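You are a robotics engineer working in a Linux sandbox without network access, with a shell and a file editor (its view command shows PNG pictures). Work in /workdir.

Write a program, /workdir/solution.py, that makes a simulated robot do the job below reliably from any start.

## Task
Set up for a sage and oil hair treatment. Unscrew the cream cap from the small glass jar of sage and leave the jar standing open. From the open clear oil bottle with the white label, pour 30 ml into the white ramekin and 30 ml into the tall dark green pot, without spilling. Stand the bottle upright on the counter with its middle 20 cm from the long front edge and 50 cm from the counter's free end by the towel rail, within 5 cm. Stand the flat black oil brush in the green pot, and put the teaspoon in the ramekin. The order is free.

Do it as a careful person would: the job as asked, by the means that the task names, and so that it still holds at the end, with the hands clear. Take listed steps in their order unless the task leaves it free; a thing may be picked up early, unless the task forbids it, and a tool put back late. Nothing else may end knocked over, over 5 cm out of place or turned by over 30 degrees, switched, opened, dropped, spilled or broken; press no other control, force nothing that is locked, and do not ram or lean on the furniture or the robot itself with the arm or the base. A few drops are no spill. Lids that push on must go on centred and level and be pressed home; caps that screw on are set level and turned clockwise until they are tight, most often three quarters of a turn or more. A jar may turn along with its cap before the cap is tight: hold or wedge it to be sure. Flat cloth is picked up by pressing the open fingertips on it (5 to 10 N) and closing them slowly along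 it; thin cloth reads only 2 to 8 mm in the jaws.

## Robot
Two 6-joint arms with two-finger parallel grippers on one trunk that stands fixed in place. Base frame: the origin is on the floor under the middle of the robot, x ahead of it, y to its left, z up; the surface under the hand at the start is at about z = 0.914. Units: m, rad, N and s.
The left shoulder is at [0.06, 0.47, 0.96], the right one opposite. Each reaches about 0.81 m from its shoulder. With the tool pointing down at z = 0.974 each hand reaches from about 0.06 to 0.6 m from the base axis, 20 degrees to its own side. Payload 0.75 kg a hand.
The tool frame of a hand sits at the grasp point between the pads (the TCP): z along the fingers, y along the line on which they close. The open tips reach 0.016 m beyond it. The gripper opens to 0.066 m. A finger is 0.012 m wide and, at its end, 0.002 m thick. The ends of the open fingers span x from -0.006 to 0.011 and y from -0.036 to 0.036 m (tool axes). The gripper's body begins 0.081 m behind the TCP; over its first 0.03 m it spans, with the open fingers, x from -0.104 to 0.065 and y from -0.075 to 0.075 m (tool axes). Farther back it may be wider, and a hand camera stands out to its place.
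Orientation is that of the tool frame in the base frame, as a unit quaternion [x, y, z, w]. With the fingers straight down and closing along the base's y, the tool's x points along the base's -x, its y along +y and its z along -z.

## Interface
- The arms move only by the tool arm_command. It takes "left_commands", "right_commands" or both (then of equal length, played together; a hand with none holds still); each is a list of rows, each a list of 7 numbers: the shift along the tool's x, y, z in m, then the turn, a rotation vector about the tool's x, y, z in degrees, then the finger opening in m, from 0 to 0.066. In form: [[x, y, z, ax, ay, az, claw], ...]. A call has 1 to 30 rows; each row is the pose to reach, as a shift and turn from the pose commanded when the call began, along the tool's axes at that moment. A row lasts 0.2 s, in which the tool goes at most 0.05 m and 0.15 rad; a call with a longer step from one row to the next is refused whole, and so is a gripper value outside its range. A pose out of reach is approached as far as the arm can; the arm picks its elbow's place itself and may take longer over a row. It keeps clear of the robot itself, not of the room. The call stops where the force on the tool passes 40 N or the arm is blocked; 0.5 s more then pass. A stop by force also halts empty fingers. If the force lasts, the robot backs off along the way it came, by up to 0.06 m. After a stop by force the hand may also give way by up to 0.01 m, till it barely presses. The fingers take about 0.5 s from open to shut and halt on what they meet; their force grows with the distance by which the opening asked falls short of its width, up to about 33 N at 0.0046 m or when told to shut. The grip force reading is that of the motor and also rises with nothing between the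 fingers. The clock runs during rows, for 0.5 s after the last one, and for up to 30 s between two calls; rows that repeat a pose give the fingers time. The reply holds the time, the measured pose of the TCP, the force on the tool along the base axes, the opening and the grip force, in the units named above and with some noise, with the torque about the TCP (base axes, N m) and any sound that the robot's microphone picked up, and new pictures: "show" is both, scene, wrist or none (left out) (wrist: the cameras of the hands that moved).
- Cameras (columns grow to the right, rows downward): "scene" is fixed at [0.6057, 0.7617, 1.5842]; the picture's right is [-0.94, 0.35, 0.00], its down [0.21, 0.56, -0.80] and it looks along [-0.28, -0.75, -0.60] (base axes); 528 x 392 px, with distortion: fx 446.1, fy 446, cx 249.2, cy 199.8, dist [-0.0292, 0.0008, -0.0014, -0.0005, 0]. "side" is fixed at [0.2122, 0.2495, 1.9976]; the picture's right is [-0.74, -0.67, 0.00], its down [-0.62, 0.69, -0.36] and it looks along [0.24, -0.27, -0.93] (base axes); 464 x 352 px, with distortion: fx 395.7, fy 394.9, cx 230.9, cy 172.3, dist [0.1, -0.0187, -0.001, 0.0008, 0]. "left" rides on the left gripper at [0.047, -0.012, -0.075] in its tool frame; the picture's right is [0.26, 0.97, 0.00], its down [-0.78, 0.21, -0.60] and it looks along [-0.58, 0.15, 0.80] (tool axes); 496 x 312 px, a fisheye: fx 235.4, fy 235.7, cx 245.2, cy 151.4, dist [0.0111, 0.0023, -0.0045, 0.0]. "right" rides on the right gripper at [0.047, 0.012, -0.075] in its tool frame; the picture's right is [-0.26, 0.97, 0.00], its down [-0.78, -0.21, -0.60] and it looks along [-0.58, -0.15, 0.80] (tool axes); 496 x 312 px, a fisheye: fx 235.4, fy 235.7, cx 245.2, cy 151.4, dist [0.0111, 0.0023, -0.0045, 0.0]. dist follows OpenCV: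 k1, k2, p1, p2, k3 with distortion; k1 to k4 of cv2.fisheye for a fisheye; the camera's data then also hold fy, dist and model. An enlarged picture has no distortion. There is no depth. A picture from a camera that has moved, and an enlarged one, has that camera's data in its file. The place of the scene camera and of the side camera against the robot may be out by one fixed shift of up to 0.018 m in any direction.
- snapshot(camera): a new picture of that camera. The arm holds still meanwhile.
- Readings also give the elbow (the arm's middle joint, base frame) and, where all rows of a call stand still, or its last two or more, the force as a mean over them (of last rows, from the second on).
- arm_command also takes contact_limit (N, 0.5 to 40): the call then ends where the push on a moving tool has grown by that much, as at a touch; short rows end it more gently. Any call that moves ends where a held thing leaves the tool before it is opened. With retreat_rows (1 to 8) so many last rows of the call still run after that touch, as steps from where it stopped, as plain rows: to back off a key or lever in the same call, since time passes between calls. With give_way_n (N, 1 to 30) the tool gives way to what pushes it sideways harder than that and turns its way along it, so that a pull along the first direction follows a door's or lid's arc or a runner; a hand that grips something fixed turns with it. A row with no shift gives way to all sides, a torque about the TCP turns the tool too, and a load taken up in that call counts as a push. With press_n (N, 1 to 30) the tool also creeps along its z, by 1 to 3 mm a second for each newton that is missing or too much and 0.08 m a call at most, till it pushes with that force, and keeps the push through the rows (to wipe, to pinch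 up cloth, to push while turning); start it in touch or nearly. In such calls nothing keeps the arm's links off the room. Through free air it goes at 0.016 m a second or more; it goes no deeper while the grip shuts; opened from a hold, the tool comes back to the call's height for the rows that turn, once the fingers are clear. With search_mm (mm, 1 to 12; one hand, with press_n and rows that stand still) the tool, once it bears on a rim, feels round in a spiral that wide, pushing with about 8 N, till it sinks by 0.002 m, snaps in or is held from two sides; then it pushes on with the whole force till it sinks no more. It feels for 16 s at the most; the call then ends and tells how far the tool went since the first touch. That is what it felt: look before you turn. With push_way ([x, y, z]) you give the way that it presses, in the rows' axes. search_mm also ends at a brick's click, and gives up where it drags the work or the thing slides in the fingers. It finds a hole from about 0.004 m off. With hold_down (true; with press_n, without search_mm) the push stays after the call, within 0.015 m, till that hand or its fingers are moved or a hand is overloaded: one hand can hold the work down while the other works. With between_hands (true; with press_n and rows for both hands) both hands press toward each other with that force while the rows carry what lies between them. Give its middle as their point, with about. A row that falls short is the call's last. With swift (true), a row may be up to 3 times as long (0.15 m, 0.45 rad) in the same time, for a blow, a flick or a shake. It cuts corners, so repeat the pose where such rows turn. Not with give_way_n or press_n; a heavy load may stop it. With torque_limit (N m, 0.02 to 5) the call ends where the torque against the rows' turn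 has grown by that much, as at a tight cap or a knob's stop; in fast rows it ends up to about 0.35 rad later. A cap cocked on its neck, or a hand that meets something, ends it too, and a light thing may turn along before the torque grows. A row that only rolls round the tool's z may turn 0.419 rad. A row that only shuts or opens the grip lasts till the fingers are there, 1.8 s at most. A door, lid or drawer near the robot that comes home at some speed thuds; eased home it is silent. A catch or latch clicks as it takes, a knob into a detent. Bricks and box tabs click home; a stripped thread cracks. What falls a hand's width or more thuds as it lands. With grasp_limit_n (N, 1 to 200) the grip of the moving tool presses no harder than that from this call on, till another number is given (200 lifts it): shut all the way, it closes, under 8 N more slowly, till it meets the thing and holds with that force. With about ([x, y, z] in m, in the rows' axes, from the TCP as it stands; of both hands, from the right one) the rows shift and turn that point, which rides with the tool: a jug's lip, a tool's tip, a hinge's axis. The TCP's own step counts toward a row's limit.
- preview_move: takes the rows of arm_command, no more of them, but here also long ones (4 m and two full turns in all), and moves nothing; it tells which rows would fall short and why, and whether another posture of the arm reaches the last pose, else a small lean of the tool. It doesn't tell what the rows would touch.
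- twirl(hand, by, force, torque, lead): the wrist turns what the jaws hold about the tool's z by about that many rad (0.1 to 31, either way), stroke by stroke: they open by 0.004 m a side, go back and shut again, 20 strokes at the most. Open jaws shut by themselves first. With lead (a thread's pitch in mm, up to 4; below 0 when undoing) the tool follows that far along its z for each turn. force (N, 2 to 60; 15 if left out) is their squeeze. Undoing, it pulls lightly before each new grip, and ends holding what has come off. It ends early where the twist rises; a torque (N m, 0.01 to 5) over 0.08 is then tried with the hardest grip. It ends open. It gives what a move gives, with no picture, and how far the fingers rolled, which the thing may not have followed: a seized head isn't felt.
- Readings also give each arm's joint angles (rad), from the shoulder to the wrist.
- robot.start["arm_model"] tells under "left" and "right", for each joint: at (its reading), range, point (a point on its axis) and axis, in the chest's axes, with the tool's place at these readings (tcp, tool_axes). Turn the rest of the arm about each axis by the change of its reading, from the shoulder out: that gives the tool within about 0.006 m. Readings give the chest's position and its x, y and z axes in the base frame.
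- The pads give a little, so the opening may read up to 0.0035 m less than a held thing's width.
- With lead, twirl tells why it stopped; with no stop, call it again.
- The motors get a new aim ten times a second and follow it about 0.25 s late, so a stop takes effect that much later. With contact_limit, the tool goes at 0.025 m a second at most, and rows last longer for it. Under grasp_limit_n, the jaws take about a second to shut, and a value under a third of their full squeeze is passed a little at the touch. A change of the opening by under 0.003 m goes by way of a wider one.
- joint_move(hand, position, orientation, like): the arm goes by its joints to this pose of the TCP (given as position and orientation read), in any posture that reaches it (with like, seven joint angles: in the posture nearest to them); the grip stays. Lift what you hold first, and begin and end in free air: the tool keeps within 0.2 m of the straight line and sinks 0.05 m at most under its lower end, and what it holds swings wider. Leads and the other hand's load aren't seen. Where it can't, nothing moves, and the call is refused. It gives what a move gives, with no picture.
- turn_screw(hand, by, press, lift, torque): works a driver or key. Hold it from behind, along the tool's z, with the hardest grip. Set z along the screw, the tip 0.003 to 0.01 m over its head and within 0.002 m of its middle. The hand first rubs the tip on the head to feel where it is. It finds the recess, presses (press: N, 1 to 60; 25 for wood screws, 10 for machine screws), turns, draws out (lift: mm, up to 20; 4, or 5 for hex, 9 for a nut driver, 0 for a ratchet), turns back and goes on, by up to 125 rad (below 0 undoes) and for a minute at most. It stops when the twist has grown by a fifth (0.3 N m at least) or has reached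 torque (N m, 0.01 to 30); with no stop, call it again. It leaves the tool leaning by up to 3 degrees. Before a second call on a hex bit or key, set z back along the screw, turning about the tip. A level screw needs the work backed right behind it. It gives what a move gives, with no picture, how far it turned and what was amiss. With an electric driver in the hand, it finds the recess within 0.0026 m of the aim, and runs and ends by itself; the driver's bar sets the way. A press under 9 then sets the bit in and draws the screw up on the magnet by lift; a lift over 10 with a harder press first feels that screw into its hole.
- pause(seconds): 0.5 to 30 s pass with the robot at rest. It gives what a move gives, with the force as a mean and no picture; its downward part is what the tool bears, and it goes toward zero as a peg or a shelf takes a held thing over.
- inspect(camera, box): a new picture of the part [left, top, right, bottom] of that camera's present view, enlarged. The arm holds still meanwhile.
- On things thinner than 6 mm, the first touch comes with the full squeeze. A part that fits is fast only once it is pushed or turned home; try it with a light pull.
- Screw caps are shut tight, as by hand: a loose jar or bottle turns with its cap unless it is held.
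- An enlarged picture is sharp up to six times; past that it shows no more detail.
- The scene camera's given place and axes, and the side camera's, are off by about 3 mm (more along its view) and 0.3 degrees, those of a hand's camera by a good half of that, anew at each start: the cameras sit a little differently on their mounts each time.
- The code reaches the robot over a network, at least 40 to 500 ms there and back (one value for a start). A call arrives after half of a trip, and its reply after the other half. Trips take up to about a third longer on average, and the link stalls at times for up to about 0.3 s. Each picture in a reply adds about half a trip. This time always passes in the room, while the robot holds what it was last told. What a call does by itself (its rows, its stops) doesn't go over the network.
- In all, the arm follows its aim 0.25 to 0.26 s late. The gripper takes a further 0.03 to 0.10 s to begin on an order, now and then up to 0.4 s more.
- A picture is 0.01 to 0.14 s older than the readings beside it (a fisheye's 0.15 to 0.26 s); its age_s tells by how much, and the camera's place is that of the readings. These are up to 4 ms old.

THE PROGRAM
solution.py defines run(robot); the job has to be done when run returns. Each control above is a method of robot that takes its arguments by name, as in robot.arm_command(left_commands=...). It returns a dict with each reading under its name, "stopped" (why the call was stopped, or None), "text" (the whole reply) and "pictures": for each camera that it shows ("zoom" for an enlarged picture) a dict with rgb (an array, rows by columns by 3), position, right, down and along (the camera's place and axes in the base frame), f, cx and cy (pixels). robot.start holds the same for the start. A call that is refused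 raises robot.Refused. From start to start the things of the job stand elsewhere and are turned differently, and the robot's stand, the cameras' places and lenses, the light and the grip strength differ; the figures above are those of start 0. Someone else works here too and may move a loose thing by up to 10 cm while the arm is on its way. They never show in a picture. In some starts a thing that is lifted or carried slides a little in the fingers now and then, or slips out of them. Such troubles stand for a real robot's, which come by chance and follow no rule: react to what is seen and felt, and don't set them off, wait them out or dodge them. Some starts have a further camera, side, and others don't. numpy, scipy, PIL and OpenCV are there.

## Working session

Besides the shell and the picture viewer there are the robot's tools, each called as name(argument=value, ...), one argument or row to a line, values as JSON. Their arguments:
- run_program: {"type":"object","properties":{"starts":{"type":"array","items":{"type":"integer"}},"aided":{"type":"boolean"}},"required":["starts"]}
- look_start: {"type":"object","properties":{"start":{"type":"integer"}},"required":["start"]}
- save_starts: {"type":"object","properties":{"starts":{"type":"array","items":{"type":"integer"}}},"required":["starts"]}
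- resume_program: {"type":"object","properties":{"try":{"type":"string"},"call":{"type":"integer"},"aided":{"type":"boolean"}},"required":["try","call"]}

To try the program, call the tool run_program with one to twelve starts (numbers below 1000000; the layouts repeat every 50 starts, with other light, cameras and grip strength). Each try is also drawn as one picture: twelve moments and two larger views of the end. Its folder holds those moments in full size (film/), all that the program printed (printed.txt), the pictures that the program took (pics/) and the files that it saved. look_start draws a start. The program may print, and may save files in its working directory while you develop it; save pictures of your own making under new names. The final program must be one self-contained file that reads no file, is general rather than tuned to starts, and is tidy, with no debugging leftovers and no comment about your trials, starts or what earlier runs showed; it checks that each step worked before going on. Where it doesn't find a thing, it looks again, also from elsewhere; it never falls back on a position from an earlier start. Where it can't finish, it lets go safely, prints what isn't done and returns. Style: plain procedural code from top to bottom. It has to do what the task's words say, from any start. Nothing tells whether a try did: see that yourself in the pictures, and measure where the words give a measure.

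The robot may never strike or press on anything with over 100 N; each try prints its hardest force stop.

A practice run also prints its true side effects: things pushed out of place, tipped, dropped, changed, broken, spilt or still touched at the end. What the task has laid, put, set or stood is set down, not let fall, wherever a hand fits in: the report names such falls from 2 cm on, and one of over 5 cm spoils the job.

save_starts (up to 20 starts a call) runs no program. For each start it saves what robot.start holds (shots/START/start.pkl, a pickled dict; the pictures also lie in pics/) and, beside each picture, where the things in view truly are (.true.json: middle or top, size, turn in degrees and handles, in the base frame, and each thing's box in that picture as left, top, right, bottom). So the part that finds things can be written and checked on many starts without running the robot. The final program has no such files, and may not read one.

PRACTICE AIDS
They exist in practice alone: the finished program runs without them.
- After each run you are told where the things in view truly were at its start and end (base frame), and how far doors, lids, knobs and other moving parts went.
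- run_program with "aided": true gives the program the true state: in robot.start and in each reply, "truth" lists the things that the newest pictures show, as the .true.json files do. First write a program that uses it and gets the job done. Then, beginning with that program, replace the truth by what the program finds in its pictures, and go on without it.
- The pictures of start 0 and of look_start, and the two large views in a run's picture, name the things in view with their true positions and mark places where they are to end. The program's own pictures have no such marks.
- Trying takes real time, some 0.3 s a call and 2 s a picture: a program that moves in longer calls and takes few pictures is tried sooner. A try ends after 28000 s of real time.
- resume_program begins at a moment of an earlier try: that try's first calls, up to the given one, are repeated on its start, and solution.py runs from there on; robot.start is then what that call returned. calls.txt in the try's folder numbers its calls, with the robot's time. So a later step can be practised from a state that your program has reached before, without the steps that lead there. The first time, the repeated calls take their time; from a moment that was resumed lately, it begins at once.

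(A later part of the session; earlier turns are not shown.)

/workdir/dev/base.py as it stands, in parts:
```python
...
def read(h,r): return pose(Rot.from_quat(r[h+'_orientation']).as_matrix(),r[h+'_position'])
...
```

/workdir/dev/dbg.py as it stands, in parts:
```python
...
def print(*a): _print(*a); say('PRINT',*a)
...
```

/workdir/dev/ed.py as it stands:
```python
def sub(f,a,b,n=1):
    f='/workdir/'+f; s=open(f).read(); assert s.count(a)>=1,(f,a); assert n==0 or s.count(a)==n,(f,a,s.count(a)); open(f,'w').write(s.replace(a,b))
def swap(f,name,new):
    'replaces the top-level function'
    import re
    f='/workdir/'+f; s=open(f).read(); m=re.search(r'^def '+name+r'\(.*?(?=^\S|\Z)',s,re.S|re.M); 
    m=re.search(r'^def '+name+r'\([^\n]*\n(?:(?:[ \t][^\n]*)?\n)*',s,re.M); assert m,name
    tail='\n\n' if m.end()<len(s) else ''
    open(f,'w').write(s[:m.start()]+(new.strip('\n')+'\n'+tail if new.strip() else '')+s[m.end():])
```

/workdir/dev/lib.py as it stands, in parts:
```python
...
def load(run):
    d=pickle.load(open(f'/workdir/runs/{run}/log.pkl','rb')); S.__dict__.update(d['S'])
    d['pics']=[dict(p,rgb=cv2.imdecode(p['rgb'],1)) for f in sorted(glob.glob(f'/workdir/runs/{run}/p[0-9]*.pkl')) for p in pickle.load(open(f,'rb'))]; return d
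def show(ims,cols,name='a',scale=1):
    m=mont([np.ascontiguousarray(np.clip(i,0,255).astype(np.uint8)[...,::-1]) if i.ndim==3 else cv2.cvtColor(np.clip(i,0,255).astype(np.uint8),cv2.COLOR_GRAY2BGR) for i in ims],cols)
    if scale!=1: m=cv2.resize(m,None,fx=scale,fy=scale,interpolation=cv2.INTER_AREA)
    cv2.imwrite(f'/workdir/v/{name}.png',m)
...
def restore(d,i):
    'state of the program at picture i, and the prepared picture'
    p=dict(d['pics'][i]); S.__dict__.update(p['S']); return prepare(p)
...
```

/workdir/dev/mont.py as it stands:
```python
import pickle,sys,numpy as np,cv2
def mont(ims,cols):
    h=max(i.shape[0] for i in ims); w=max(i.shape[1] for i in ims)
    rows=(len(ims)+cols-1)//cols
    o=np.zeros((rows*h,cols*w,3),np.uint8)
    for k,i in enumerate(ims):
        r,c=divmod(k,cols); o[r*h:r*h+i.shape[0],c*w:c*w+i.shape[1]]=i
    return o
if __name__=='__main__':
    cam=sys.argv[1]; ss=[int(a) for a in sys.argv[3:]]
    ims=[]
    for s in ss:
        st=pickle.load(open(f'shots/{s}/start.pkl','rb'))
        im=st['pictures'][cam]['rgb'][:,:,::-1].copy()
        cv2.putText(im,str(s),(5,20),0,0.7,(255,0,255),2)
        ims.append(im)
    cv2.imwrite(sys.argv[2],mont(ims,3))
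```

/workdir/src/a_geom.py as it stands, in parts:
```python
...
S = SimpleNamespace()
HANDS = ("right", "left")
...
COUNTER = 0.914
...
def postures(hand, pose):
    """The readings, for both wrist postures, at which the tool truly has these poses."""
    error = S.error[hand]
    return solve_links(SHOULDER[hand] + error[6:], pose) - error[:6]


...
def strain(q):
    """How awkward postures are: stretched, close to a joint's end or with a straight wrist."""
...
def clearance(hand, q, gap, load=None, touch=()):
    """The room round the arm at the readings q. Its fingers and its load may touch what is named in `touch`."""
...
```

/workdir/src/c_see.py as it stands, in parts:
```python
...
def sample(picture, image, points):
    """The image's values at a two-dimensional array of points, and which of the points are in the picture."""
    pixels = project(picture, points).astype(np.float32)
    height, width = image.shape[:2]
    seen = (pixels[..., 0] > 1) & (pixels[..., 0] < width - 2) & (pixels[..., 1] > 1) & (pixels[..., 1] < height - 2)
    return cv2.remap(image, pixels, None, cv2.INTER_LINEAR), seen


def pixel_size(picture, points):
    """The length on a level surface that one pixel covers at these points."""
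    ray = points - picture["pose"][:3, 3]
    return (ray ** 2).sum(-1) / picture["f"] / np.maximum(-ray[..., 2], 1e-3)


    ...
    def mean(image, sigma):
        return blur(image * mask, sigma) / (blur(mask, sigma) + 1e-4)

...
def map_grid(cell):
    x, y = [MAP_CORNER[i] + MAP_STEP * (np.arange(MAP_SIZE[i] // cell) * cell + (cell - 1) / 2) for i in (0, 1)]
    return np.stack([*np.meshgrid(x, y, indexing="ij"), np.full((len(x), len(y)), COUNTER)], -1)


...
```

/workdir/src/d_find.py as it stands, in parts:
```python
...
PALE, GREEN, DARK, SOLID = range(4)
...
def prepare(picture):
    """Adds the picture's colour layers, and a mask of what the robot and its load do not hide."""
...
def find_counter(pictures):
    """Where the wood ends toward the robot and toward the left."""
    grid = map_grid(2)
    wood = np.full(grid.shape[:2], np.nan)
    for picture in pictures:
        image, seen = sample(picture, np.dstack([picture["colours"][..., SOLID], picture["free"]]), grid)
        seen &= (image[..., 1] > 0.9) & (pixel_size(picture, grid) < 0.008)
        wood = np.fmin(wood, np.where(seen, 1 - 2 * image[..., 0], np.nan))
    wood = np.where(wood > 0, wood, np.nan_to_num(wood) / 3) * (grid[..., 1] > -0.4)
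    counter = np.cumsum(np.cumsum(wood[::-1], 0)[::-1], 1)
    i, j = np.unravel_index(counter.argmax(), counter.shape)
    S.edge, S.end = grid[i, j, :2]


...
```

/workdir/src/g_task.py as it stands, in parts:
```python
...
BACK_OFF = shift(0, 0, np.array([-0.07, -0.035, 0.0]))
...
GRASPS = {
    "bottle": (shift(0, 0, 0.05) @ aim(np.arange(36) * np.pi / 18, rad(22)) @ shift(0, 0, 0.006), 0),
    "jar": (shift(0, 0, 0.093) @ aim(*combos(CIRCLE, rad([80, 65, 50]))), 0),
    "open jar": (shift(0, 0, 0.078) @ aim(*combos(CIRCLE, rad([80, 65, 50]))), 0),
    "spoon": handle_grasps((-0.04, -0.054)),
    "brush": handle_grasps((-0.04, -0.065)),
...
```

run_program(
  starts=[17,18,19,20,21,23],
  aided=true,
)

```text
start 17: the program ran to its end; ended at 239 s after 138 calls; force stops 0; side effects: none; picture: runs/013_start17/film.png
truly, at the start (base frame, m): sage jar middle [0.474, -0.303, 0.961], turned 119.0 degrees; coconut oil bottle middle [0.564, -0.162, 0.984], turned 99.0 degrees; oil dish middle [0.545, -0.025, 0.937], turned 117.0 degrees; brush pot middle [0.479, 0.117, 0.964], turned -159.0 degrees; counter front top [0.485, -0.45, 0.914], turned -180.0 degrees; oil brush middle [0.462, 0.258, 0.918], turned 179.0 degrees; teaspoon middle [0.412, -0.146, 0.921], turned 124.0 degrees; spice jar lid middle [0.474, -0.303, 1.005], turned 119.0 degrees
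truly, at the end (base frame, m): sage jar middle [0.474, -0.303, 0.961], turned 119.0 degrees; coconut oil bottle middle [0.564, -0.162, 0.984], turned 99.0 degrees; oil dish middle [0.545, -0.025, 0.937], turned 117.0 degrees; brush pot middle [0.479, 0.117, 0.964], turned -159.0 degrees; counter front top [0.485, -0.45, 0.914], turned -180.0 degrees; oil brush middle [0.463, 0.257, 0.918], turned 179.0 degrees; teaspoon middle [0.414, -0.145, 0.921], turned 123.0 degrees; spice jar lid middle [0.474, -0.303, 1.005], turned 119.0 degrees
truly, parts that move: black clip lever turns from 0 (shut) to 34 (open) degrees: -0 at the start, -0 to -0 on the way, -0 at the end; pink clip lever turns from 0 (shut) to 34 (open) degrees: -0 at the start, -0 to -0 on the way, -0 at the end; teal clip lever turns from 0 (shut) to 34 (open) degrees: -0 at the start, -0 to -0 on the way, -0 at the end; brown claw clip wing turns from 0 (shut) to 58 (open) degrees: -0 at the start, -0 to -0 on the way, -0 at the end; top end chest drawer slides from 0 (shut) to 455 (open) mm: 0 at the start, 0 to 0 on the way, 0 at the end; curling iron clamp turns from 0 (shut) to 24 (open) degrees: -0 at the start, -0 to -0 on the way, -0 at the end
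Not done: the whole job.

start 18: the program ran to its end; ended at 266 s after 139 calls; force stops 0; side effects: none; picture: runs/013_start18/film.png
truly, at the start (base frame, m): sage jar middle [0.473, -0.34, 0.961], turned 24.0 degrees; coconut oil bottle middle [0.512, -0.117, 0.984], turned -167.0 degrees; oil dish middle [0.528, -0.011, 0.937], turned -20.0 degrees; brush pot middle [0.46, 0.107, 0.964], turned 67.0 degrees; counter front top [0.435, -0.45, 0.914], turned -180.0 degrees; oil brush middle [0.409, 0.233, 0.918], turned 22.0 degrees; teaspoon middle [0.357, 0.094, 0.921], turned 93.0 degrees; spice jar lid middle [0.473, -0.34, 1.005], turned 24.0 degrees
truly, at the end (base frame, m): sage jar middle [0.473, -0.34, 0.961], turned 24.0 degrees; coconut oil bottle middle [0.512, -0.117, 0.984], turned -167.0 degrees; oil dish middle [0.528, -0.011, 0.937], turned -20.0 degrees; brush pot middle [0.46, 0.107, 0.964], turned 67.0 degrees; counter front top [0.435, -0.45, 0.914], turned -180.0 degrees; oil brush middle [0.41, 0.231, 0.918], turned 22.0 degrees; teaspoon middle [0.358, 0.094, 0.921], turned 92.0 degrees; spice jar lid middle [0.473, -0.34, 1.005], turned 24.0 degrees
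truly, parts that move: black clip lever turns from 0 (shut) to 34 (open) degrees: -0 at the start, -0 to -0 on the way, -0 at the end; pink clip lever turns from 0 (shut) to 34 (open) degrees: -0 at the start, -0 to -0 on the way, -0 at the end; teal clip lever turns from 0 (shut) to 34 (open) degrees: -0 at the start, -0 to -0 on the way, -0 at the end; brown claw clip wing turns from 0 (shut) to 58 (open) degrees: -0 at the start, -0 to -0 on the way, -0 at the end; top end chest drawer slides from 0 (shut) to 455 (open) mm: 0 at the start, 0 to 0 on the way, 0 at the end; curling iron clamp turns from 0 (shut) to 24 (open) degrees: -0 at the start, -0 to -0 on the way, -0 at the end; second end chest drawer slides from 0 (shut) to 455 (open) mm: 0 at the start, 0 to 0 on the way, 0 at the end
Not done: the whole job.

start 19: the program ran to its end; ended at 227 s after 132 calls; force stops 0; side effects: none; picture: runs/013_start19/film.png
truly, at the start (base frame, m): sage jar middle [0.477, -0.349, 0.961], turned -93.0 degrees; coconut oil bottle middle [0.495, -0.16, 0.984], turned -47.0 degrees; oil dish middle [0.488, -0.056, 0.937], turned -1.0 degrees; brush pot middle [0.524, 0.067, 0.964], turned 30.0 degrees; counter front top [0.435, -0.5, 0.914], turned -180.0 degrees; oil brush middle [0.489, 0.195, 0.918], turned 33.0 degrees; teaspoon middle [0.369, 0.081, 0.921], turned 3.0 degrees; spice jar lid middle [0.477, -0.349, 1.005], turned -93.0 degrees
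truly, at the end (base frame, m): sage jar middle [0.477, -0.349, 0.961], turned -93.0 degrees; coconut oil bottle middle [0.495, -0.16, 0.984], turned -47.0 degrees; oil dish middle [0.488, -0.056, 0.937], turned -1.0 degrees; brush pot middle [0.524, 0.067, 0.964], turned 30.0 degrees; counter front top [0.435, -0.5, 0.914], turned -180.0 degrees; oil brush middle [0.491, 0.195, 0.918], turned 33.0 degrees; teaspoon middle [0.368, 0.097, 0.921], turned 5.0 degrees; spice jar lid middle [0.477, -0.349, 1.005], turned -93.0 degrees
truly, parts that move: black clip lever turns from 0 (shut) to 34 (open) degrees: -0 at the start, -0 to -0 on the way, -0 at the end; pink clip lever turns from 0 (shut) to 34 (open) degrees: -0 at the start, -0 to -0 on the way, -0 at the end; teal clip lever turns from 0 (shut) to 34 (open) degrees: -0 at the start, -0 to -0 on the way, -0 at the end; brown claw clip wing turns from 0 (shut) to 58 (open) degrees: -0 at the start, -0 to -0 on the way, -0 at the end; curling iron clamp turns from 0 (shut) to 24 (open) degrees: -0 at the start, -0 to -0 on the way, -0 at the end; second end chest drawer slides from 0 (shut) to 455 (open) mm: 0 at the start, 0 to 0 on the way, 0 at the end
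Not done: the whole job.

start 20: the program ran to its end; ended at 237 s after 149 calls; force stops 0; side effects: none; picture: runs/013_start20/film.png
truly, at the start (base frame, m): sage jar middle [0.393, -0.267, 0.961], turned -12.0 degrees; coconut oil bottle middle [0.496, -0.111, 0.984], turned 64.0 degrees; oil dish middle [0.537, 0.054, 0.937], turned 131.0 degrees; brush pot middle [0.388, 0.141, 0.964], turned 108.0 degrees; counter front top [0.435, -0.4, 0.914], turned -180.0 degrees; oil brush middle [0.525, 0.301, 0.918], turned -80.0 degrees; teaspoon middle [0.368, -0.007, 0.921], turned 60.0 degrees; spice jar lid middle [0.393, -0.267, 1.005], turned -12.0 degrees
truly, at the end (base frame, m): sage jar middle [0.393, -0.267, 0.961], turned -12.0 degrees; coconut oil bottle middle [0.496, -0.111, 0.984], turned 64.0 degrees; oil dish middle [0.537, 0.054, 0.937], turned 131.0 degrees; brush pot middle [0.388, 0.141, 0.964], turned 108.0 degrees; counter front top [0.435, -0.4, 0.914], turned -180.0 degrees; oil brush middle [0.526, 0.301, 0.918], turned -80.0 degrees; teaspoon middle [0.368, -0.007, 0.921], turned 60.0 degrees; spice jar lid middle [0.393, -0.267, 1.005], turned -12.0 degrees
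truly, parts that move: pink clip lever turns from 0 (shut) to 34 (open) degrees: -0 at the start, -0 to -0 on the way, -0 at the end; black clip lever turns from 0 (shut) to 34 (open) degrees: -0 at the start, -0 to -0 on the way, -0 at the end; teal clip lever turns from 0 (shut) to 34 (open) degrees: -0 at the start, -0 to -0 on the way, -0 at the end; brown claw clip wing turns from 0 (shut) to 58 (open) degrees: -0 at the start, -0 to -0 on the way, -0 at the end; curling iron clamp turns from 0 (shut) to 24 (open) degrees: -0 at the start, -0 to -0 on the way, -0 at the end; curling iron dial turns from 0 (shut) to 240 (open) degrees: 0 at the start, 0 to 0 on the way, 0 at the end
Not done: the whole job.

start 21: the program ran to its end; ended at 182 s after 96 calls; force stops 0; side effects: none; picture: runs/013_start21/film.png
truly, at the start (base frame, m): sage jar middle [0.501, -0.404, 0.961], turned 178.0 degrees; coconut oil bottle middle [0.531, -0.166, 0.984], turned 106.0 degrees; oil dish middle [0.607, -0.066, 0.937], turned -159.0 degrees; brush pot middle [0.53, 0.065, 0.964], turned 120.0 degrees; counter front top [0.485, -0.5, 0.914], turned -180.0 degrees; oil brush middle [0.436, 0.139, 0.918], turned 96.0 degrees; teaspoon middle [0.426, -0.051, 0.921], turned 45.0 degrees; spice jar lid middle [0.501, -0.404, 1.005], turned 178.0 degrees
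truly, at the end (base frame, m): sage jar middle [0.501, -0.404, 0.961], turned 178.0 degrees; coconut oil bottle middle [0.531, -0.166, 0.984], turned 106.0 degrees; oil dish middle [0.607, -0.066, 0.937], turned -159.0 degrees; brush pot middle [0.53, 0.065, 0.964], turned 120.0 degrees; counter front top [0.485, -0.5, 0.914], turned -180.0 degrees; oil brush middle [0.436, 0.139, 0.918], turned 96.0 degrees; teaspoon middle [0.426, -0.051, 0.921], turned 45.0 degrees; spice jar lid middle [0.501, -0.404, 1.005], turned 178.0 degrees
truly, parts that move: black clip lever turns from 0 (shut) to 34 (open) degrees: -0 at the start, -0 to -0 on the way, -0 at the end; pink clip lever turns from 0 (shut) to 34 (open) degrees: -0 at the start, -0 to -0 on the way, -0 at the end; teal clip lever turns from 0 (shut) to 34 (open) degrees: -0 at the start, -0 to -0 on the way, -0 at the end; top end chest drawer slides from 0 (shut) to 455 (open) mm: 0 at the start, 0 to 0 on the way, 0 at the end; curling iron clamp turns from 0 (shut) to 24 (open) degrees: -0 at the start, -0 to -0 on the way, -0 at the end
While trying to exp press: 'brush'.
Not done: the whole job.

start 23: the program ran to its end; ended at 237 s after 144 calls; force stops 0; side effects: none; picture: runs/013_start23/film.png
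truly, at the start (base frame, m): sage jar middle [0.45, -0.208, 0.961], turned 147.0 degrees; coconut oil bottle middle [0.516, -0.06, 0.984], turned -178.0 degrees; oil dish middle [0.552, 0.028, 0.937], turned -6.0 degrees; brush pot middle [0.519, 0.255, 0.964], turned 9.0 degrees; counter front top [0.435, -0.4, 0.914], turned -180.0 degrees; oil brush middle [0.388, 0.244, 0.918], turned 95.0 degrees; teaspoon middle [0.369, 0.093, 0.921], turned -179.0 degrees; spice jar lid middle [0.45, -0.208, 1.005], turned 147.0 degrees
truly, at the end (base frame, m): sage jar middle [0.45, -0.208, 0.961], turned 147.0 degrees; coconut oil bottle middle [0.516, -0.06, 0.984], turned -178.0 degrees; oil dish middle [0.552, 0.028, 0.937], turned -6.0 degrees; brush pot middle [0.519, 0.255, 0.964], turned 9.0 degrees; counter front top [0.435, -0.4, 0.914], turned -180.0 degrees; oil brush middle [0.387, 0.243, 0.918], turned 95.0 degrees; teaspoon middle [0.369, 0.093, 0.921], turned -179.0 degrees; spice jar lid middle [0.45, -0.208, 1.005], turned 147.0 degrees
truly, parts that move: pink clip lever turns from 0 (shut) to 34 (open) degrees: -0 at the start, -0 to -0 on the way, -0 at the end; black clip lever turns from 0 (shut) to 34 (open) degrees: -0 at the start, -0 to -0 on the way, -0 at the end; teal clip lever turns from 0 (shut) to 34 (open) degrees: -0 at the start, -0 to -0 on the way, -0 at the end; brown claw clip wing turns from 0 (shut) to 58 (open) degrees: -0 at the start, -0 to -0 on the way, -0 at the end; top end chest drawer slides from 0 (shut) to 455 (open) mm: 0 at the start, 0 to 0 on the way, 0 at the end; curling iron clamp turns from 0 (shut) to 24 (open) degrees: -0 at the start, -0 to -0 on the way, -0 at the end; second end chest drawer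 slides from 0 (shut) to 455 (open) mm: 0 at the start, 0 to 0 on the way, 0 at the end
Not done: the whole job.
```

```bash
cd /workdir/runs; grep -vE '  reg |   fit ' 013_start17/trace.txt | sed -n '/exp press/,$p' | cut -c1-260 | head -64; grep survey 013_*/trace.txt | grep true | cut -c1-330
```

```text
[49 p22 t113] ===== exp press
[54 p25 t120] look_at spoon right d[1.1, -0.5, 0.0] r[0.0, 0.0, -0.2] true[-1, 0, 0] yaw-1 tilt0/0
[54 p25 t120] reach right [[38, 23, 70, 1, 86, -84], [38, 25, 80, 1, 73, -84]]
[57 p26 t124] BEFORE spoon right press 2 [-0.5  0.7  9.8] [2.7 2.7 5.8] [ 38.  25.  78.   1.  75. -84.]
[58 p26 t125] PRESSED [-0.6  0.6  6.9] [3.  2.2 7. ]
[59 p26 t127] PRESSED [-0.6  0.6  3.4] [2.7 1.1 5.8]
[60 p26 t129]  glide right False [-0.5 -0.5 -6.1]
[60 p26 t129] UP [-0.5 -0.5 18.9]
[62 p26 t131] BEFORE spoon right press 4 [ 0.4  0.1 11.7] [2.6 2.3 6.4] [ 38.  25.  78.   1.  75. -84.]
[63 p26 t132] PRESSED [-0.1 -0.3  3.3] [2.5 2.2 6.4]
[64 p26 t134] PRESSED [0.5 0.2 1.4] [ 7.7  6.5 19.3]
[65 p26 t136]  glide right False [ -1.5  -1.9 -10.8]
[65 p26 t136] UP [-1.5 -1.9 14.2]
[71 p26 t141] BEFORE spoon right contact 6 [ 0.   0.8 11.8] [ 0.7  0.5 -8.2] [ 38.  25.  78.   1.  75. -84.]
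[72 p26 t142] REPLY arm_command stopped in row 1 (right hand): the force on the tool changed by as much as was asked; the commanded pose now lies on the row's line, as far along as the tool got
[72 p26 t142] CONTACT [ 0.4  1.1 12.1] [6.8 5.1 3.8]
[73 p26 t144]  glide right True [0.7 0.9 1.7]
[73 p26 t144] UP [ 0.7  0.9 26.7]
[75 p26 t147] BEFORE spoon right steps 0 [ 0.4  0.2 11.3] [2.1 2.  5.6] [ 38.  25.  78.   1.  75. -84.]
[76 p26 t148] STEP [0.7 0.4 8.9] [2.4 2.1 6.7]
[77 p26 t148] STEP [0.7 0.4 6. ] [2.9 1.4 7. ]
[78 p26 t149] STEP [0.9 0.5 3.9] [2.3 1.5 6.2]
[79 p26 t150] STEP [0.8 0.5 1.5] [ 4.3  3.  11.3]
[80 p26 t151] STEP [1.  0.6 1.5] [ 6.8  5.  15.8]
[81 p26 t152] STEP [0.6 0.3 1.3] [ 9.5  7.4 20. ]
[82 p26 t153] STEP [0.8 0.4 1.4] [ 7.5  6.1 21.5]
[83 p26 t154] STEP [0.9 0.5 1.2] [ 7.1  6.2 24.6]
[84 p26 t156]  glide right False [ 0.5  0.2 -7.5]
[84 p26 t156] UP [ 0.5  0.2 17.5]
[91 p26 t165] SHUT [0.5 1.2 3.4] 0.0078 [-4.5 -1.8  6.1]
[93 p27 t167] fingers right 0.03 0.0299 z 0.0184 F [2.7 2.7 2.4]
[102 p30 t185] look_at brush left d[3.4, -1.3, 0.0] r[0.0, 0.0, -0.2] true[-3, 2, 0] yaw-0 tilt0/0
[102 p30 t185] reach left [[-27, 27, 64, 2, 89, 157], [-27, 29, 75, 2, 77, 157]]
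[106 p31 t190] BEFORE brush left press 2 [-0.1  0.7 10.8] [ 4.3 -1.7  7.1] [-27.  28.  73.   2.  79. 157.]
[107 p31 t191] PRESSED [ 0.6 -0.1  6.9] [ 2.3 -0.7  5.9]
[108 p31 t193] PRESSED [0.2 0.1 4.8] [ 9.4 -3.3 12.9]
[109 p31 t195]  glide left False [-0.4 -0.3 -7. ]
[109 p31 t195] UP [-0.4 -0.3 18. ]
[111 p31 t197] BEFORE brush left press 4 [-0.1 -0.  11.7] [-1.7  0.7  2.9] [-27.  28.  74.   2.  79. 157.]
[112 p31 t198] PRESSED [-0.3 -0.4  4.6] [ 4.1 -1.8  6.5]
[113 p31 t200] PRESSED [-0.4 -0.3  4.1] [ 5.5 -3.4 14. ]
[114 p31 t202]  glide left False [-0.1 -0.  -9.5]
[114 p31 t202] UP [-0.1 -0.  15.5]
[115 p31 t203] BEFORE brush left contact 6 [-0.7 -0.2 12.3] [13.7 -7.4 -1.1] [-27.  28.  73.   2.  79. 157.]
[116 p31 t205] REPLY arm_command stopped in row 3 (left hand): the force on the tool changed by as much as was asked; the commanded pose now lies on the row's line, as far along as the tool got
[116 p31 t205] CONTACT [-2.5  0.3 11.1] [-11.4   4.7  -3.9]
[117 p31 t206]  glide left True [ 0.8 -1.4  2.6]
[117 p31 t206] UP [ 0.8 -1.4 27.6]
[120 p31 t210] BEFORE brush left steps 0 [-1.   0.4 10.1] [ 4.2 -2.1  6.2] [-27.  28.  74.   2.  79. 157.]
[121 p31 t211] STEP [-0.3  0.   6.7] [ 3.5 -2.2  6.5]
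[122 p31 t212] STEP [-0.7  0.2  4.6] [ 3.3 -1.9  8.5]
[123 p31 t213] STEP [-0.7  0.2  4.6] [ 7.6 -3.7 14.8]
[124 p31 t214] STEP [0.2 0.9 5. ] [ 8.4 -4.5 18.7]
[125 p31 t215] STEP [-0.5  0.1  4.6] [ 7.3 -5.1 20. ]
[126 p31 t216] STEP [-0.2 -0.   5. ] [ 4.9 -3.6 22.3]
[127 p31 t217] STEP [-0.  -0.1  5. ] [ 3.8 -2.  25.3]
[128 p31 t219]  glide left True [ 2.2 -0.9 -1.9]
[128 p31 t219] UP [ 2.2 -0.9 23.1]
[133 p31 t226] SHUT [ 5.4 -1.6 10.2] 0.0107 [10.  -4.5  5.9]
[135 p32 t228] fingers left 0.034 0.0339 z 0.0267 F [ 3.3 -1.2  1.1]
[138 p32 t238] PRINT Not done: the whole job.
real 299 cpu 15 poured {'ramekin': 0.0, 'pot': 0.0}
013_start17/trace.txt:[36 p19 t77] survey ['scene', 'side'] 0.345 0.327 [-0.005 -0.004] ['pot true[4, -3, 0] yaw159 tilt0/0', 'ramekin true[1, -2, 0] yaw-117 tilt0/0', 'jar true[-1, -4, 0] yaw-119 tilt0/0', 'bottle true[1, -1, 0] yaw-99 tilt0/0', 'brush true[0, 1, 0] yaw-0 tilt0/0', 'spoon true[-1, -2, 0] yaw-1 tilt0/0'] [array(
013_start18/trace.txt:[36 p19 t88] survey ['scene', 'side'] 0.293 0.327 [-0.007 -0.004] ['pot true[-3, 0, 0] yaw-67 tilt0/0', 'ramekin true[-2, -1, 0] yaw20 tilt0/0', 'jar true[-5, -3, 0] yaw-24 tilt0/0', 'bottle true[-3, -1, 0] yaw167 tilt0/0', 'brush true[-1, 1, 0] yaw-0 tilt0/0', 'spoon true[-3, 1, 0] yaw-1 tilt0/0'] [array([
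013_start19/trace.txt:[36 p19 t77] survey ['scene', 'side'] 0.288 0.274 [-0.012 -0.006] ['pot true[-5, 1, 0] yaw-30 tilt0/0', 'ramekin true[-7, -3, 0] yaw1 tilt0/0', 'jar true[-8, -5, 0] yaw93 tilt0/0', 'bottle true[-9, -4, 0] yaw47 tilt0/0', 'brush true[-6, -1, 0] yaw-0 tilt0/0', 'spoon true[-4, -2, 0] yaw1 tilt0/0'] [array([ 0
013_start20/trace.txt:[36 p19 t73] survey ['scene', 'side'] 0.302 0.377 [ 0.003 -0.003] ['pot true[4, 1, 0] yaw-108 tilt0/0', 'ramekin true[5, 1, 0] yaw-131 tilt0/0', 'jar true[5, 0, 0] yaw12 tilt0/0', 'bottle true[6, -1, 0] yaw-64 tilt0/0', 'brush true[4, 0, 0] yaw-0 tilt0/0', 'spoon true[5, 1, 0] yaw0 tilt0/0'] [array([-0.2,  
013_start21/trace.txt:[36 p19 t81] survey ['scene', 'side'] 0.346 0.0385 [-0.004 -0.242] ['ramekin true[1, 1, 0] yaw159 tilt0/0', 'jar true[1, -1, 0] yaw-178 tilt0/0', 'bottle true[2, -1, 0] yaw-106 tilt0/0', 'spoon true[1, 2, 0] yaw0 tilt0/0'] [array([-0.4,  0.3, -0.1,  1.3,  0.3, -1.2]), array([ 0.4,  0.2, -0.1, -0.4,  1.3, -2
013_start23/trace.txt:[36 p19 t77] survey ['scene', 'side'] 0.295 0.375 [-0.005 -0.005] ['pot true[2, -1, 0] yaw-9 tilt0/0', 'ramekin true[-1, -1, 0] yaw6 tilt0/0', 'jar true[0, -2, 0] yaw-147 tilt0/0', 'bottle true[0, 0, 0] yaw178 tilt0/0', 'brush true[-3, -1, 0] yaw1 tilt0/0', 'spoon true[-3, -2, 0] yaw1 tilt0/0'] [array([ 1. 
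```

```bash
cd /workdir/runs && for s in 17 18 19 20 21 23; do grep -E 'BEFORE.*steps|STEP|SHUT' 013_start$s/trace.txt | python3 -c "
import sys,re
line=''
for l in sys.stdin:
    v=[[float(x) for x in m.split()] for m in re.findall(r'\[([-0-9. ]+)\]',l)]
    if 'BEFORE' in l: line=l.split()[4]+' q3=%d '%v[2][2]+' %.1f'%v[0][2]
    elif 'STEP' in l: line+=' %.1f(%d)'%(v[0][2],v[1][2])
    else: print($s,line,'| shut',v[0],l.split(']')[2].split()[0])
"; done
cat > /tmp/c1.py <<'E'
exec(open('/workdir/dev/lib.py').read())
d=load('013_start21')
P=[restore(d,i) for i in range(0,20)]
print([(p['i'],p['camera'],p['why'][:2]) for p in P])
fx=[prepare(dict(p)) for p in d['S']['fixed'].values()]
pictures=fx+[p for p in P if p['camera'] in HANDS]
grid = map_grid(2); ims=[]
for group in (fx[:1],fx[1:],pictures):
  wood = np.full(grid.shape[:2], np.nan)
  for picture in group:
        image, seen = sample(picture, np.dstack([picture["colours"][..., SOLID], picture["free"]]), grid)
        seen &= (image[..., 1] > 0.9) & (pixel_size(picture, grid) < 0.008)
        wood = np.fmin(wood, np.where(seen, 1 - 2 * image[..., 0], np.nan))
  ims.append(np.nan_to_num(wood)[::-1,::-1]*120+128)
ims+=[fx[0]['rgb']]
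show(ims,2)
E
python3 /tmp/c1.py
```

```text
17 spoon q3=78  11.3 8.9(6) 6.0(7) 3.9(6) 1.5(11) 1.5(15) 1.3(20) 1.4(21) 1.2(24) | shut [0.5, 1.2, 3.4] 0.0078
17 brush q3=74  10.1 6.7(6) 4.6(8) 4.6(14) 5.0(18) 4.6(20) 5.0(22) 5.0(25) | shut [5.4, -1.6, 10.2] 0.0107
18 spoon q3=60  3.5 1.5(8) 1.6(7) 1.5(12) 1.8(13) 1.3(15) | shut [0.9, 0.4, 0.7] 0.0076
18 brush q3=98  12.1 8.6(4) 5.5(5) 3.4(3) 2.6(11) 2.1(17) 1.5(19) 2.0(23) 2.3(28) | shut [-0.0, -0.3, 7.6] 0.0107
19 spoon q3=76  12.0 6.7(6) 3.2(5) 2.6(6) 0.3(11) -0.0(15) 0.6(18) 0.0(20) 0.2(22) | shut [-0.0, -2.3, 4.7] 0
19 brush q3=81  9.8 9.0(5) 6.9(5) 5.4(5) 4.9(5) 2.0(7) 1.7(12) 1.7(19) | shut [1.8, -1.0, 7.9] 0.0108
20 spoon q3=60  11.9 11.3(2) 9.7(5) 7.8(7) 4.5(6) 2.6(7) 0.6(11) -0.1(18) 0.5(19) | shut [0.3, 0.3, 0.4] 0.0075
20 brush q3=78  9.6 7.2(6) 6.0(13) 5.5(18) 6.1(20) 5.4(23) 5.5(25) 5.7(27) | shut [-0.5, -1.3, 5.7] 0.0106
21 spoon q3=61  10.3 9.4(6) 6.1(6) 3.1(5) 2.4(15) 2.4(17) 2.6(17) 2.0(20) | shut [0.2, -0.5, 3.0] 0.0074
23 spoon q3=65  10.4 4.3(0) 4.3(4) 4.3(3) 3.1(6) 1.2(6) 0.6(15) 0.5(18) | shut [-0.7, -0.3, 1.6] 0.0071
23 brush q3=93  11.1 9.0(6) 7.0(6) 3.0(6) 1.4(14) 1.3(16) 1.6(18) 1.1(21) 1.5(27) | shut [-0.7, 0.5, 6.3] 0.011
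[(0, 'side', ['survey', 'g']), (1, 'side', ['survey', 'g']), (2, 'side', ['survey', 'g']), (3, 'side', ['survey', 'g']), (4, 'side', ['survey', 'g']), (5, 'side', ['survey', 'g']), (6, 'right', ['overlook', 'survey']), (7, 'right', ['overlook', 'survey']), (8, 'right', ['overlook', 'survey']), (9, 'right', ['overlook', 'survey']), (10, 'right', ['overlook', 'survey']), (11, 'right', ['overlook', 'survey']), (12, 'left', ['overlook', 'survey']), (13, 'left', ['overlook', 'survey']), (14, 'left', ['overlook', 'survey']), (15, 'left', ['overlook', 'survey']), (16, 'left', ['overlook', 'survey']), (17, 'left', ['overlook', 'survey']), (18, 'scene', ['survey', 'g']), (19, 'side', ['survey', 'g'])]
```

View /workdir/v/a.png

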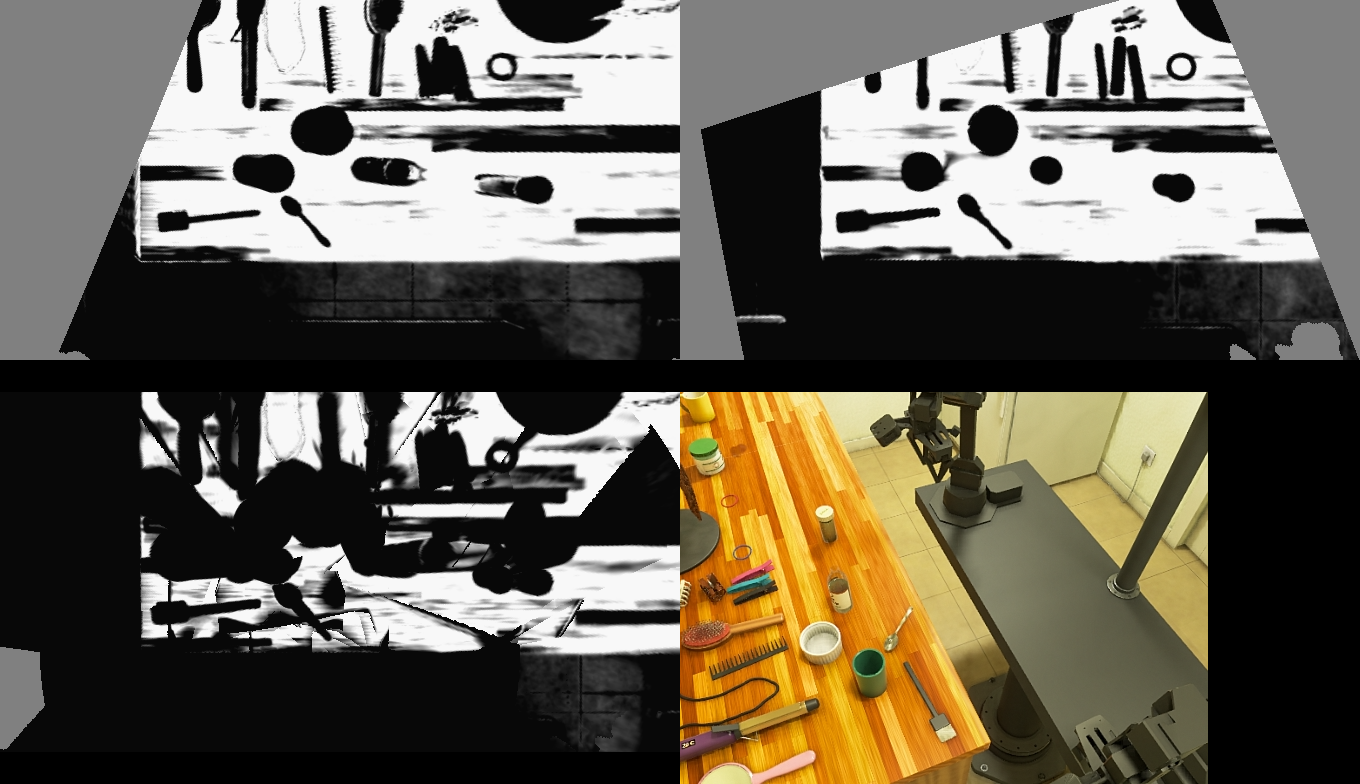

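```bash
cd /workdir && cat > /tmp/c2.py <<'E'
exec(open('/workdir/dev/lib.py').read())
import inspect
runs=[r for r in sorted(os.listdir('/workdir/runs')) if r[:3] in('011','012','013') and os.path.exists(f'/workdir/runs/{r}/log.pkl')]
def load2(run,n=1):
    d=pickle.load(open(f'/workdir/runs/{run}/log.pkl','rb')); S.__dict__.update(d['S'])
    if 'pics' not in d: d['pics']=[dict(p,rgb=cv2.imdecode(p['rgb'],1)) for f in sorted(glob.glob(f'/workdir/runs/{run}/p[0-9]*.pkl'))[:n] for p in pickle.load(open(f,'rb'))]
    return d
for run in runs:
    d=load2(run); T={t['name']:t for t in d['start']['truth']}; e=T['counter front']['top']
    P=[restore(d,p['i']) for p in d['pics'][:20] if p['camera'] in HANDS and 'overlook' in p['why']]
    S.reply=d['start']; fx=[prepare(dict(p)) for p in d['S']['fixed'].values()]
    grid=map_grid(2); out=[]
    for group in (fx[:1],fx,fx[:1]+P,fx+P):
        wood = np.full(grid.shape[:2], np.nan)
        for picture in group:
            image, seen = sample(picture, np.dstack([picture["colours"][..., SOLID], picture["free"]]), grid)
            seen &= (image[..., 1] > 0.9) & (pixel_size(picture, grid) < 0.008)
            wood = np.fmin(wood, np.where(seen, 1 - 2 * image[..., 0], np.nan))
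        for k in (3,12):
            w = np.where(wood > 0, wood, np.nan_to_num(wood) / k) * (grid[..., 1] > -0.4)
            counter = np.cumsum(np.cumsum(w[::-1], 0)[::-1], 1)
            i, j = np.unravel_index(counter.argmax(), counter.shape)
            out.append('%4d%5d'%tuple((grid[i,j,:2]-[e[0]-.135,e[1]+.78])*1000)+(' /' if k==3 else ' |'))
    # wood colour statistics in the scene camera
    p=fx[0]; x,y=np.meshgrid(np.arange(.02,.28,.003),np.arange(.02,1.,.003)); pts=np.stack([e[0]-.135+x,e[1]+.78-y,0*x+COUNTER],-1)
    c,seen=sample(p,p['rgb'].astype(np.float32),pts); c=c[seen]; s=sample(p,p['colours'][...,SOLID],pts)[0][seen]
    print(run[2:],''.join(out),np.median(c,0).astype(int),'%.2f'%s.mean())
E
python3 /tmp/c2.py
```

```text
1_start1    4    0 /  -7    0 |   4   -1 /   2   -1 |  24   -1 /  16    0 |  24   -3 /  16   -1 | [160  92   6] 0.14
1_start10   -1   14 /  -3   16 |  -1   14 /  -3   16 |  10   -7 /   8   -5 |  10   -7 /   8   -5 | [177 100   7] 0.14
1_start11   -3    2 /  -9    2 |  -3    2 /  -9    2 |  14   -1 /   4   -1 |  14   -1 /   4   -1 | [209 126  16] 0.20
1_start12  -19   -3 / -21   -1 | -19   -3 / -21   -1 |  28   -7 /  14   -7 |  28   -7 /  14   -7 | [198 114   2] 0.18
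1_start14    6   -1 /  -3   -1 |   8   -5 /   8   -3 |   8   -5 /   6   -5 |  10   -5 /   8   -5 | [210 121  12] 0.15
1_start15  -79   -3 / -81   -3 |  -7   -3 / -71   -3 |  26   -7 /  24   -5 |  26   -7 /  24   -5 | [198 115   3] 0.17
1_start2    4   22 /   4   24 |   4   -3 /  -1   -3 |  28   -7 /  14   -5 |  28   -7 /  14   -5 | [195 113   7] 0.19
1_start4    2  -15 /   0  -15 |  10   -5 /   6   -3 |  34   -5 /  32   -3 |  34   -5 /  32   -3 | [180 104   2] 0.16
1_start5   -9    6 / -11    8 |  -9    6 / -11    8 |  24  -11 /   4   -9 |  24  -11 /   4   -9 | [200 116   3] 0.23
1_start6    6   20 /   2   22 |   8   -7 /   2   -7 |  18  -11 /  12   -9 |  18  -11 /  12   -9 | [181 111  17] 0.23
1_start8   -1   12 /  -3   14 |  -1   12 /  -3   14 |   4   -3 /  -1   -1 |   4   -3 /  -1   -1 | [180 100   1] 0.16
1_start9   -1   -3 /  -9   -1 |   4   -3 /   2   -1 |  22   -5 /  10   -1 |  22   -7 /  10   -3 | [198 113  11] 0.12
2_start16    4   12 /  -1   12 |   6    2 /   4    2 |  14    2 /  10    2 |  14    0 /  10    2 | [177 106  11] 0.17
2_start26  -25   14 / -25   16 | -25   14 / -25   16 |  -5   -1 / -11   -1 |  -5   -1 / -11   -1 | [159 101   2] 0.19
2_start39   -1   24 /  -1   28 |  -1   24 /  -1   28 |   4   -3 /   0   -3 |   4   -3 /   0   -3 | [187 105  12] 0.19
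2_start48    2    2 /  -1    2 |   8   -1 /   2    0 |  12    0 /   8    0 |  12   -1 /   8   -1 | [201 121  11] 0.15
2_start5  -11   10 / -13   10 |  -5   -5 /  -7   -5 |  12   -5 /   4   -5 |  12   -7 /   4   -7 | [200 116   3] 0.22
2_start7    4    0 /   2    2 |   4    0 /   2    2 |  24   -3 /  12   -3 |  24   -3 /  12   -3 | [229 140  19] 0.17
3_start17   -3   -1 /  -3    0 |   6   -5 /   2   -3 |   2   -5 /   0   -5 |   8   -5 /   4   -5 | [177  96   2] 0.13
3_start18  -97   -3 / -99   -3 |  -5   -5 /  -7   -5 |  12   -7 /  10   -7 |  12   -7 /  10   -7 | [172  97   1] 0.15
3_start19  -11   16 / -11   18 |  -1   -7 / -11    0 |   6   -7 /   4   -7 |   6   -7 /   4   -7 | [175 101   6] 0.15
3_start20   14    8 /  12    8 |  14   -5 /  12   -3 |  22   -3 /  18   -3 |  22   -3 /  18   -3 | [186 108  14] 0.20
3_start21   -3    8 /  -3    8 |   0   -3 /  -1   -3 |   4 -241 /   2   -3 |   4 -241 /   2   -3 | [228 144  24] 0.26
3_start23 -149   -1 /-149   -1 |  -7   -5 /  -9   -3 |  20   -5 /  12   -3 |  20   -5 /  12   -5 | [157  91   1] 0.19
```

```bash
cd /workdir && python3 - <<'E'
exec(open('/workdir/dev/ed.py').read())
sub('src/d_find.py',"np.nan_to_num(wood) / 3)","np.nan_to_num(wood) / (1 + len(pictures)))")
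E
cat dev/plan.py dev/pl.sh dev/fake.py; cat > /tmp/e26.py <<'E'
exec(open('/workdir/dev/lib.py').read())
d=load('012_start26'); restore(d,78); print(S.edge,S.end,{k:(v[:2,3].round(3),round(np.degrees(np.arctan2(v[1,0],v[0,0])))) for k,v in S.place.items()})
for h in HANDS:
    g=GRASPS['brush'][0]; tools=(S.place['brush']@g)[:,None]@BACK_OFF
    q=postures(h,tools); st=strain(q).max(-1); print(h,np.isfinite(st).sum(), st.min())
    ok=np.isfinite(st)
    if ok.any(): print(clearance(h,q[ok],.034,None,('brush','counter')).min(-1).round(3))
E
python3 /tmp/e26.py
```

```text
# kinematic dry run of the task layer with perfect perception: python3 dev/plan.py first last [verbose]
exec(open('/workdir/dev/lib.py').read())
import time,io,contextlib,traceback
class Fake:
    class Refused(Exception): pass
    def __init__(s):
        s.start=pickle.load(open('/workdir/shots/0/start.pkl','rb'))
        s.r={k:v for k,v in s.start.items() if k not in('pictures','arm_model')}; s.r['text']=''; s.calls=0; s.width=.04
        s.q={h:np.array(s.r[h+'_joint angles'])[[0,1,3,4,5,6]]*JOINT_SIGN[h] for h in HANDS}
    def arm_command(s,**kw):
        s.calls+=1
        for h in HANDS:
            rows=kw.get(h+'_commands')
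            if not rows: continue
            assert len(rows)<=30
            T0=links(SHOULDER[h],s.q[h])[2]; P=T0
            for row in rows:
                T=T0@twist(np.r_[row[:3],np.radians(row[3:6])]); d=untwist(inv(P)@T); P=T
                assert norm(d[:3])<=.05 and norm(d[3:])<=.15,d
                s.q[h]=nearest(solve_links(SHOULDER[h],T),s.q[h]); assert not np.isnan(s.q[h]).any()
            s.r=dict(s.r); q=s.q[h]*JOINT_SIGN[h]; s.r[h+'_joint angles']=[q[0],q[1],0,*q[2:]]; s.r[h+'_position']=T[:3,3]; s.r[h+'_orientation']=Rotation.from_matrix(T[:3,:3]).as_quat()
            s.r[h+'_finger_gap']=rows[-1][6] or s.width; s.r['clock']+=.2*len(rows)+.5
        return s.r
    def pause(s,seconds): s.r['clock']+=seconds; return s.r
    def twirl(s,**kw): s.r['clock']+=20; return s.r
DEAD_BAND=DEAD_BAND*1e-9
def sag(q): return np.zeros(6)
def survey():
    S.edge,S.end=L['edge'],L['end']
    for k,(x,y,yaw) in L['place'].items(): S.place[k]=shift(x,y,COUNTER)@spin(2,yaw*(k!='bottle'))
def look_at(name,hand):
    S.robot.width=WIDTH[name]-.002
    if name=='bottle' and not S.label_known: S.label_known=True; S.place[name]=S.place[name]@spin(2,YAW)
def look_in_hand(hand): pass
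def look_over(): pass
def hand_picture(hand): pass
def close_ups(pose): return []
def track(name,p): return True
def oil_level(p,pose,low,high): return .0785 if S.oil is None else None
def check_place(n,p=()): pass
_reach=reach
def reach(hand,plan,look,claw=None):
    n=[0]
    def lk(): n[0]+=1; look()
    b,q=_reach(hand,plan,lk,claw); who=sys._getframe(1).f_code.co_name
    if who=='lower': who=sys._getframe(2).f_code.co_name
    if who=='grasp': who='g_'+sys._getframe(1).f_locals['name']
    if n[0]: EV.append(f"{hand[0].upper()}{who[:9]}:{plan()[0][b]:.1f}"+'*'*(n[0]-1)); 
    if VERB: print(hand,who,np.degrees(q[[0,-1]]).round())
    return b,q
VERB=len(sys.argv)>3
for n in range(int(sys.argv[1]),int(sys.argv[2])+1):
    L=layouts()[n%50]; YAW=np.random.default_rng(n).uniform(0,6.28) if n>=50 else L['place']['bottle'][2]; EV=[]; t0=time.time(); out=io.StringIO(); vars(S).clear(); R=Fake()
    try:
        with contextlib.redirect_stdout(sys.stdout if VERB else out): run(R)
    except Exception: EV.append(traceback.format_exc()[-500:])
    print(n,f"{R.r['clock']:.0f}s {time.time()-t0:.0f}c",' '.join(EV),' '.join(dict.fromkeys(out.getvalue().split('\n')))[:300],flush=True)
export OMP_NUM_THREADS=1 OPENBLAS_NUM_THREADS=1; cd /workdir
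o=${1:-0}
(timeout 570 python3 dev/plan.py $o $((o+24)) > v/o1.txt 2>&1) & timeout 570 python3 dev/plan.py $((o+25)) $((o+49)) > v/o2.txt 2>&1; wait; cat v/o1.txt v/o2.txt > v/plan.txt
python3 - <<'E'
import re,collections,numpy as np
D=collections.defaultdict(list); T=[]
for l in open('/workdir/v/plan.txt'):
    m=re.match(r'(\d+) (\d+)s (\d+)c',l)
    if not m: print(l[:200].rstrip()); continue
    T.append([int(m[2]),int(m[3])])
    for k,c in re.findall(r' ([RL]\w+):(-?[\d.]+)',l): D[k].append((float(c),int(m[1])))
    if 'While' in l or 'Trace' in l: print(m[1],re.sub(r'While trying to |Not done[^.]*\.','',l[l.find('While') if 'While' in l else 0:])[:200].rstrip())
print(np.percentile(T,[0,50,100],axis=0).T)
for k in sorted(D): v=sorted(D[k]); print(k.ljust(11),len(v),v[len(v)//2][0],v[-4:])
E
# kinematic stand-in for the robot: catches crashes in the logic
import sys,pickle,json,numpy as np,importlib.util
spec=importlib.util.spec_from_file_location('sol','/workdir/solution.py'); M=importlib.util.module_from_spec(spec); spec.loader.exec_module(M)
class Fake:
    class Refused(Exception): pass
    def __init__(s,n):
        s.start=pickle.load(open(f'/workdir/shots/{n}/start.pkl','rb')); s.start['truth']=json.load(open(f'/workdir/shots/{n}/pics/000_scene.true.json'))['things']
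        s.r={k:v for k,v in s.start.items() if k not in('pictures','arm_model')}; s.r['text']=''
        s.q={h:np.array(s.r[h+'_joint angles'])[[0,1,3,4,5,6]]*M.JOINT_SIGN[h] for h in M.HANDS}
    def arm_command(s,**kw):
        for h in M.HANDS:
            rows=kw.get(h+'_commands')
            if not rows: continue
            assert len(rows)<=30
            T0=M.links(M.SHOULDER[h],s.q[h])[2]; P=T0
            for row in rows:
                T=T0@M.twist(np.r_[row[:3],np.radians(row[3:6])]); d=M.untwist(M.inv(P)@T); P=T
                assert M.norm(d[:3])<=.05 and M.norm(d[3:])<=.15,d
                s.q[h]=M.nearest(M.solve_links(M.SHOULDER[h],T),s.q[h]); assert not np.isnan(s.q[h]).any()
            s.r=dict(s.r); q=s.q[h]*M.JOINT_SIGN[h]; s.r[h+'_joint angles']=[q[0],q[1],0,*q[2:]]; s.r[h+'_position']=T[:3,3]; s.r[h+'_orientation']=M.Rotation.from_matrix(T[:3,:3]).as_quat()
            s.r[h+'_finger_gap']=rows[-1][6] or .045; s.r['clock']+=.2*len(rows)+.5
        return s.r
    def pause(s,seconds): return s.r
    def twirl(s,**kw): return s.r
    def snapshot(s,camera): return dict(text='',pictures={camera:s.start['pictures'][camera]})
    def inspect(s,camera,box): return dict(text='',pictures={'zoom':s.start['pictures'][camera]})
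if __name__=='__main__':
    import os; os.chdir('/workdir/v')
    def reg(p,search=False): return .9,500
    M._reg=reg
    hp=M.hand_picture
    def hand_picture(h):
        p=dict(M.S.robot.start['pictures'][h],camera=h); p['pose']=M.tool_pose(h); M.S.sightings[h].append((M.joints(h),M.tool_pose(h),1.)); return p
    M.hand_picture=hand_picture
    M.run(Fake(int(sys.argv[1]))); print(open('trace.txt').read()[:int(sys.argv[2]) if len(sys.argv)>2 else 3000])
0.3375 0.3295 {'pot': (array([0.47 , 0.127]), 0), 'ramekin': (array([ 0.486, -0.007]), 0), 'brush': (array([0.518, 0.182]), 96), 'spoon': (array([ 0.356, -0.016]), -91), 'bottle': (array([ 0.54 , -0.174]), -90), 'cap': (array([ 0.429, -0.289]), 165), 'open jar': (array([ 0.437, -0.197]), 10)}
right 0 inf
left 28 0.0
[-0.027 -0.02  -0.01  -0.008 -0.002 -0.009 -0.019 -0.027 -0.026 -0.027 -0.026 -0.02  -0.019 -0.026 -0.027 -0.027 -0.02  -0.01  -0.008 -0.002 -0.009 -0.019 -0.027 -0.026
 -0.02  -0.019 -0.026 -0.027]
```

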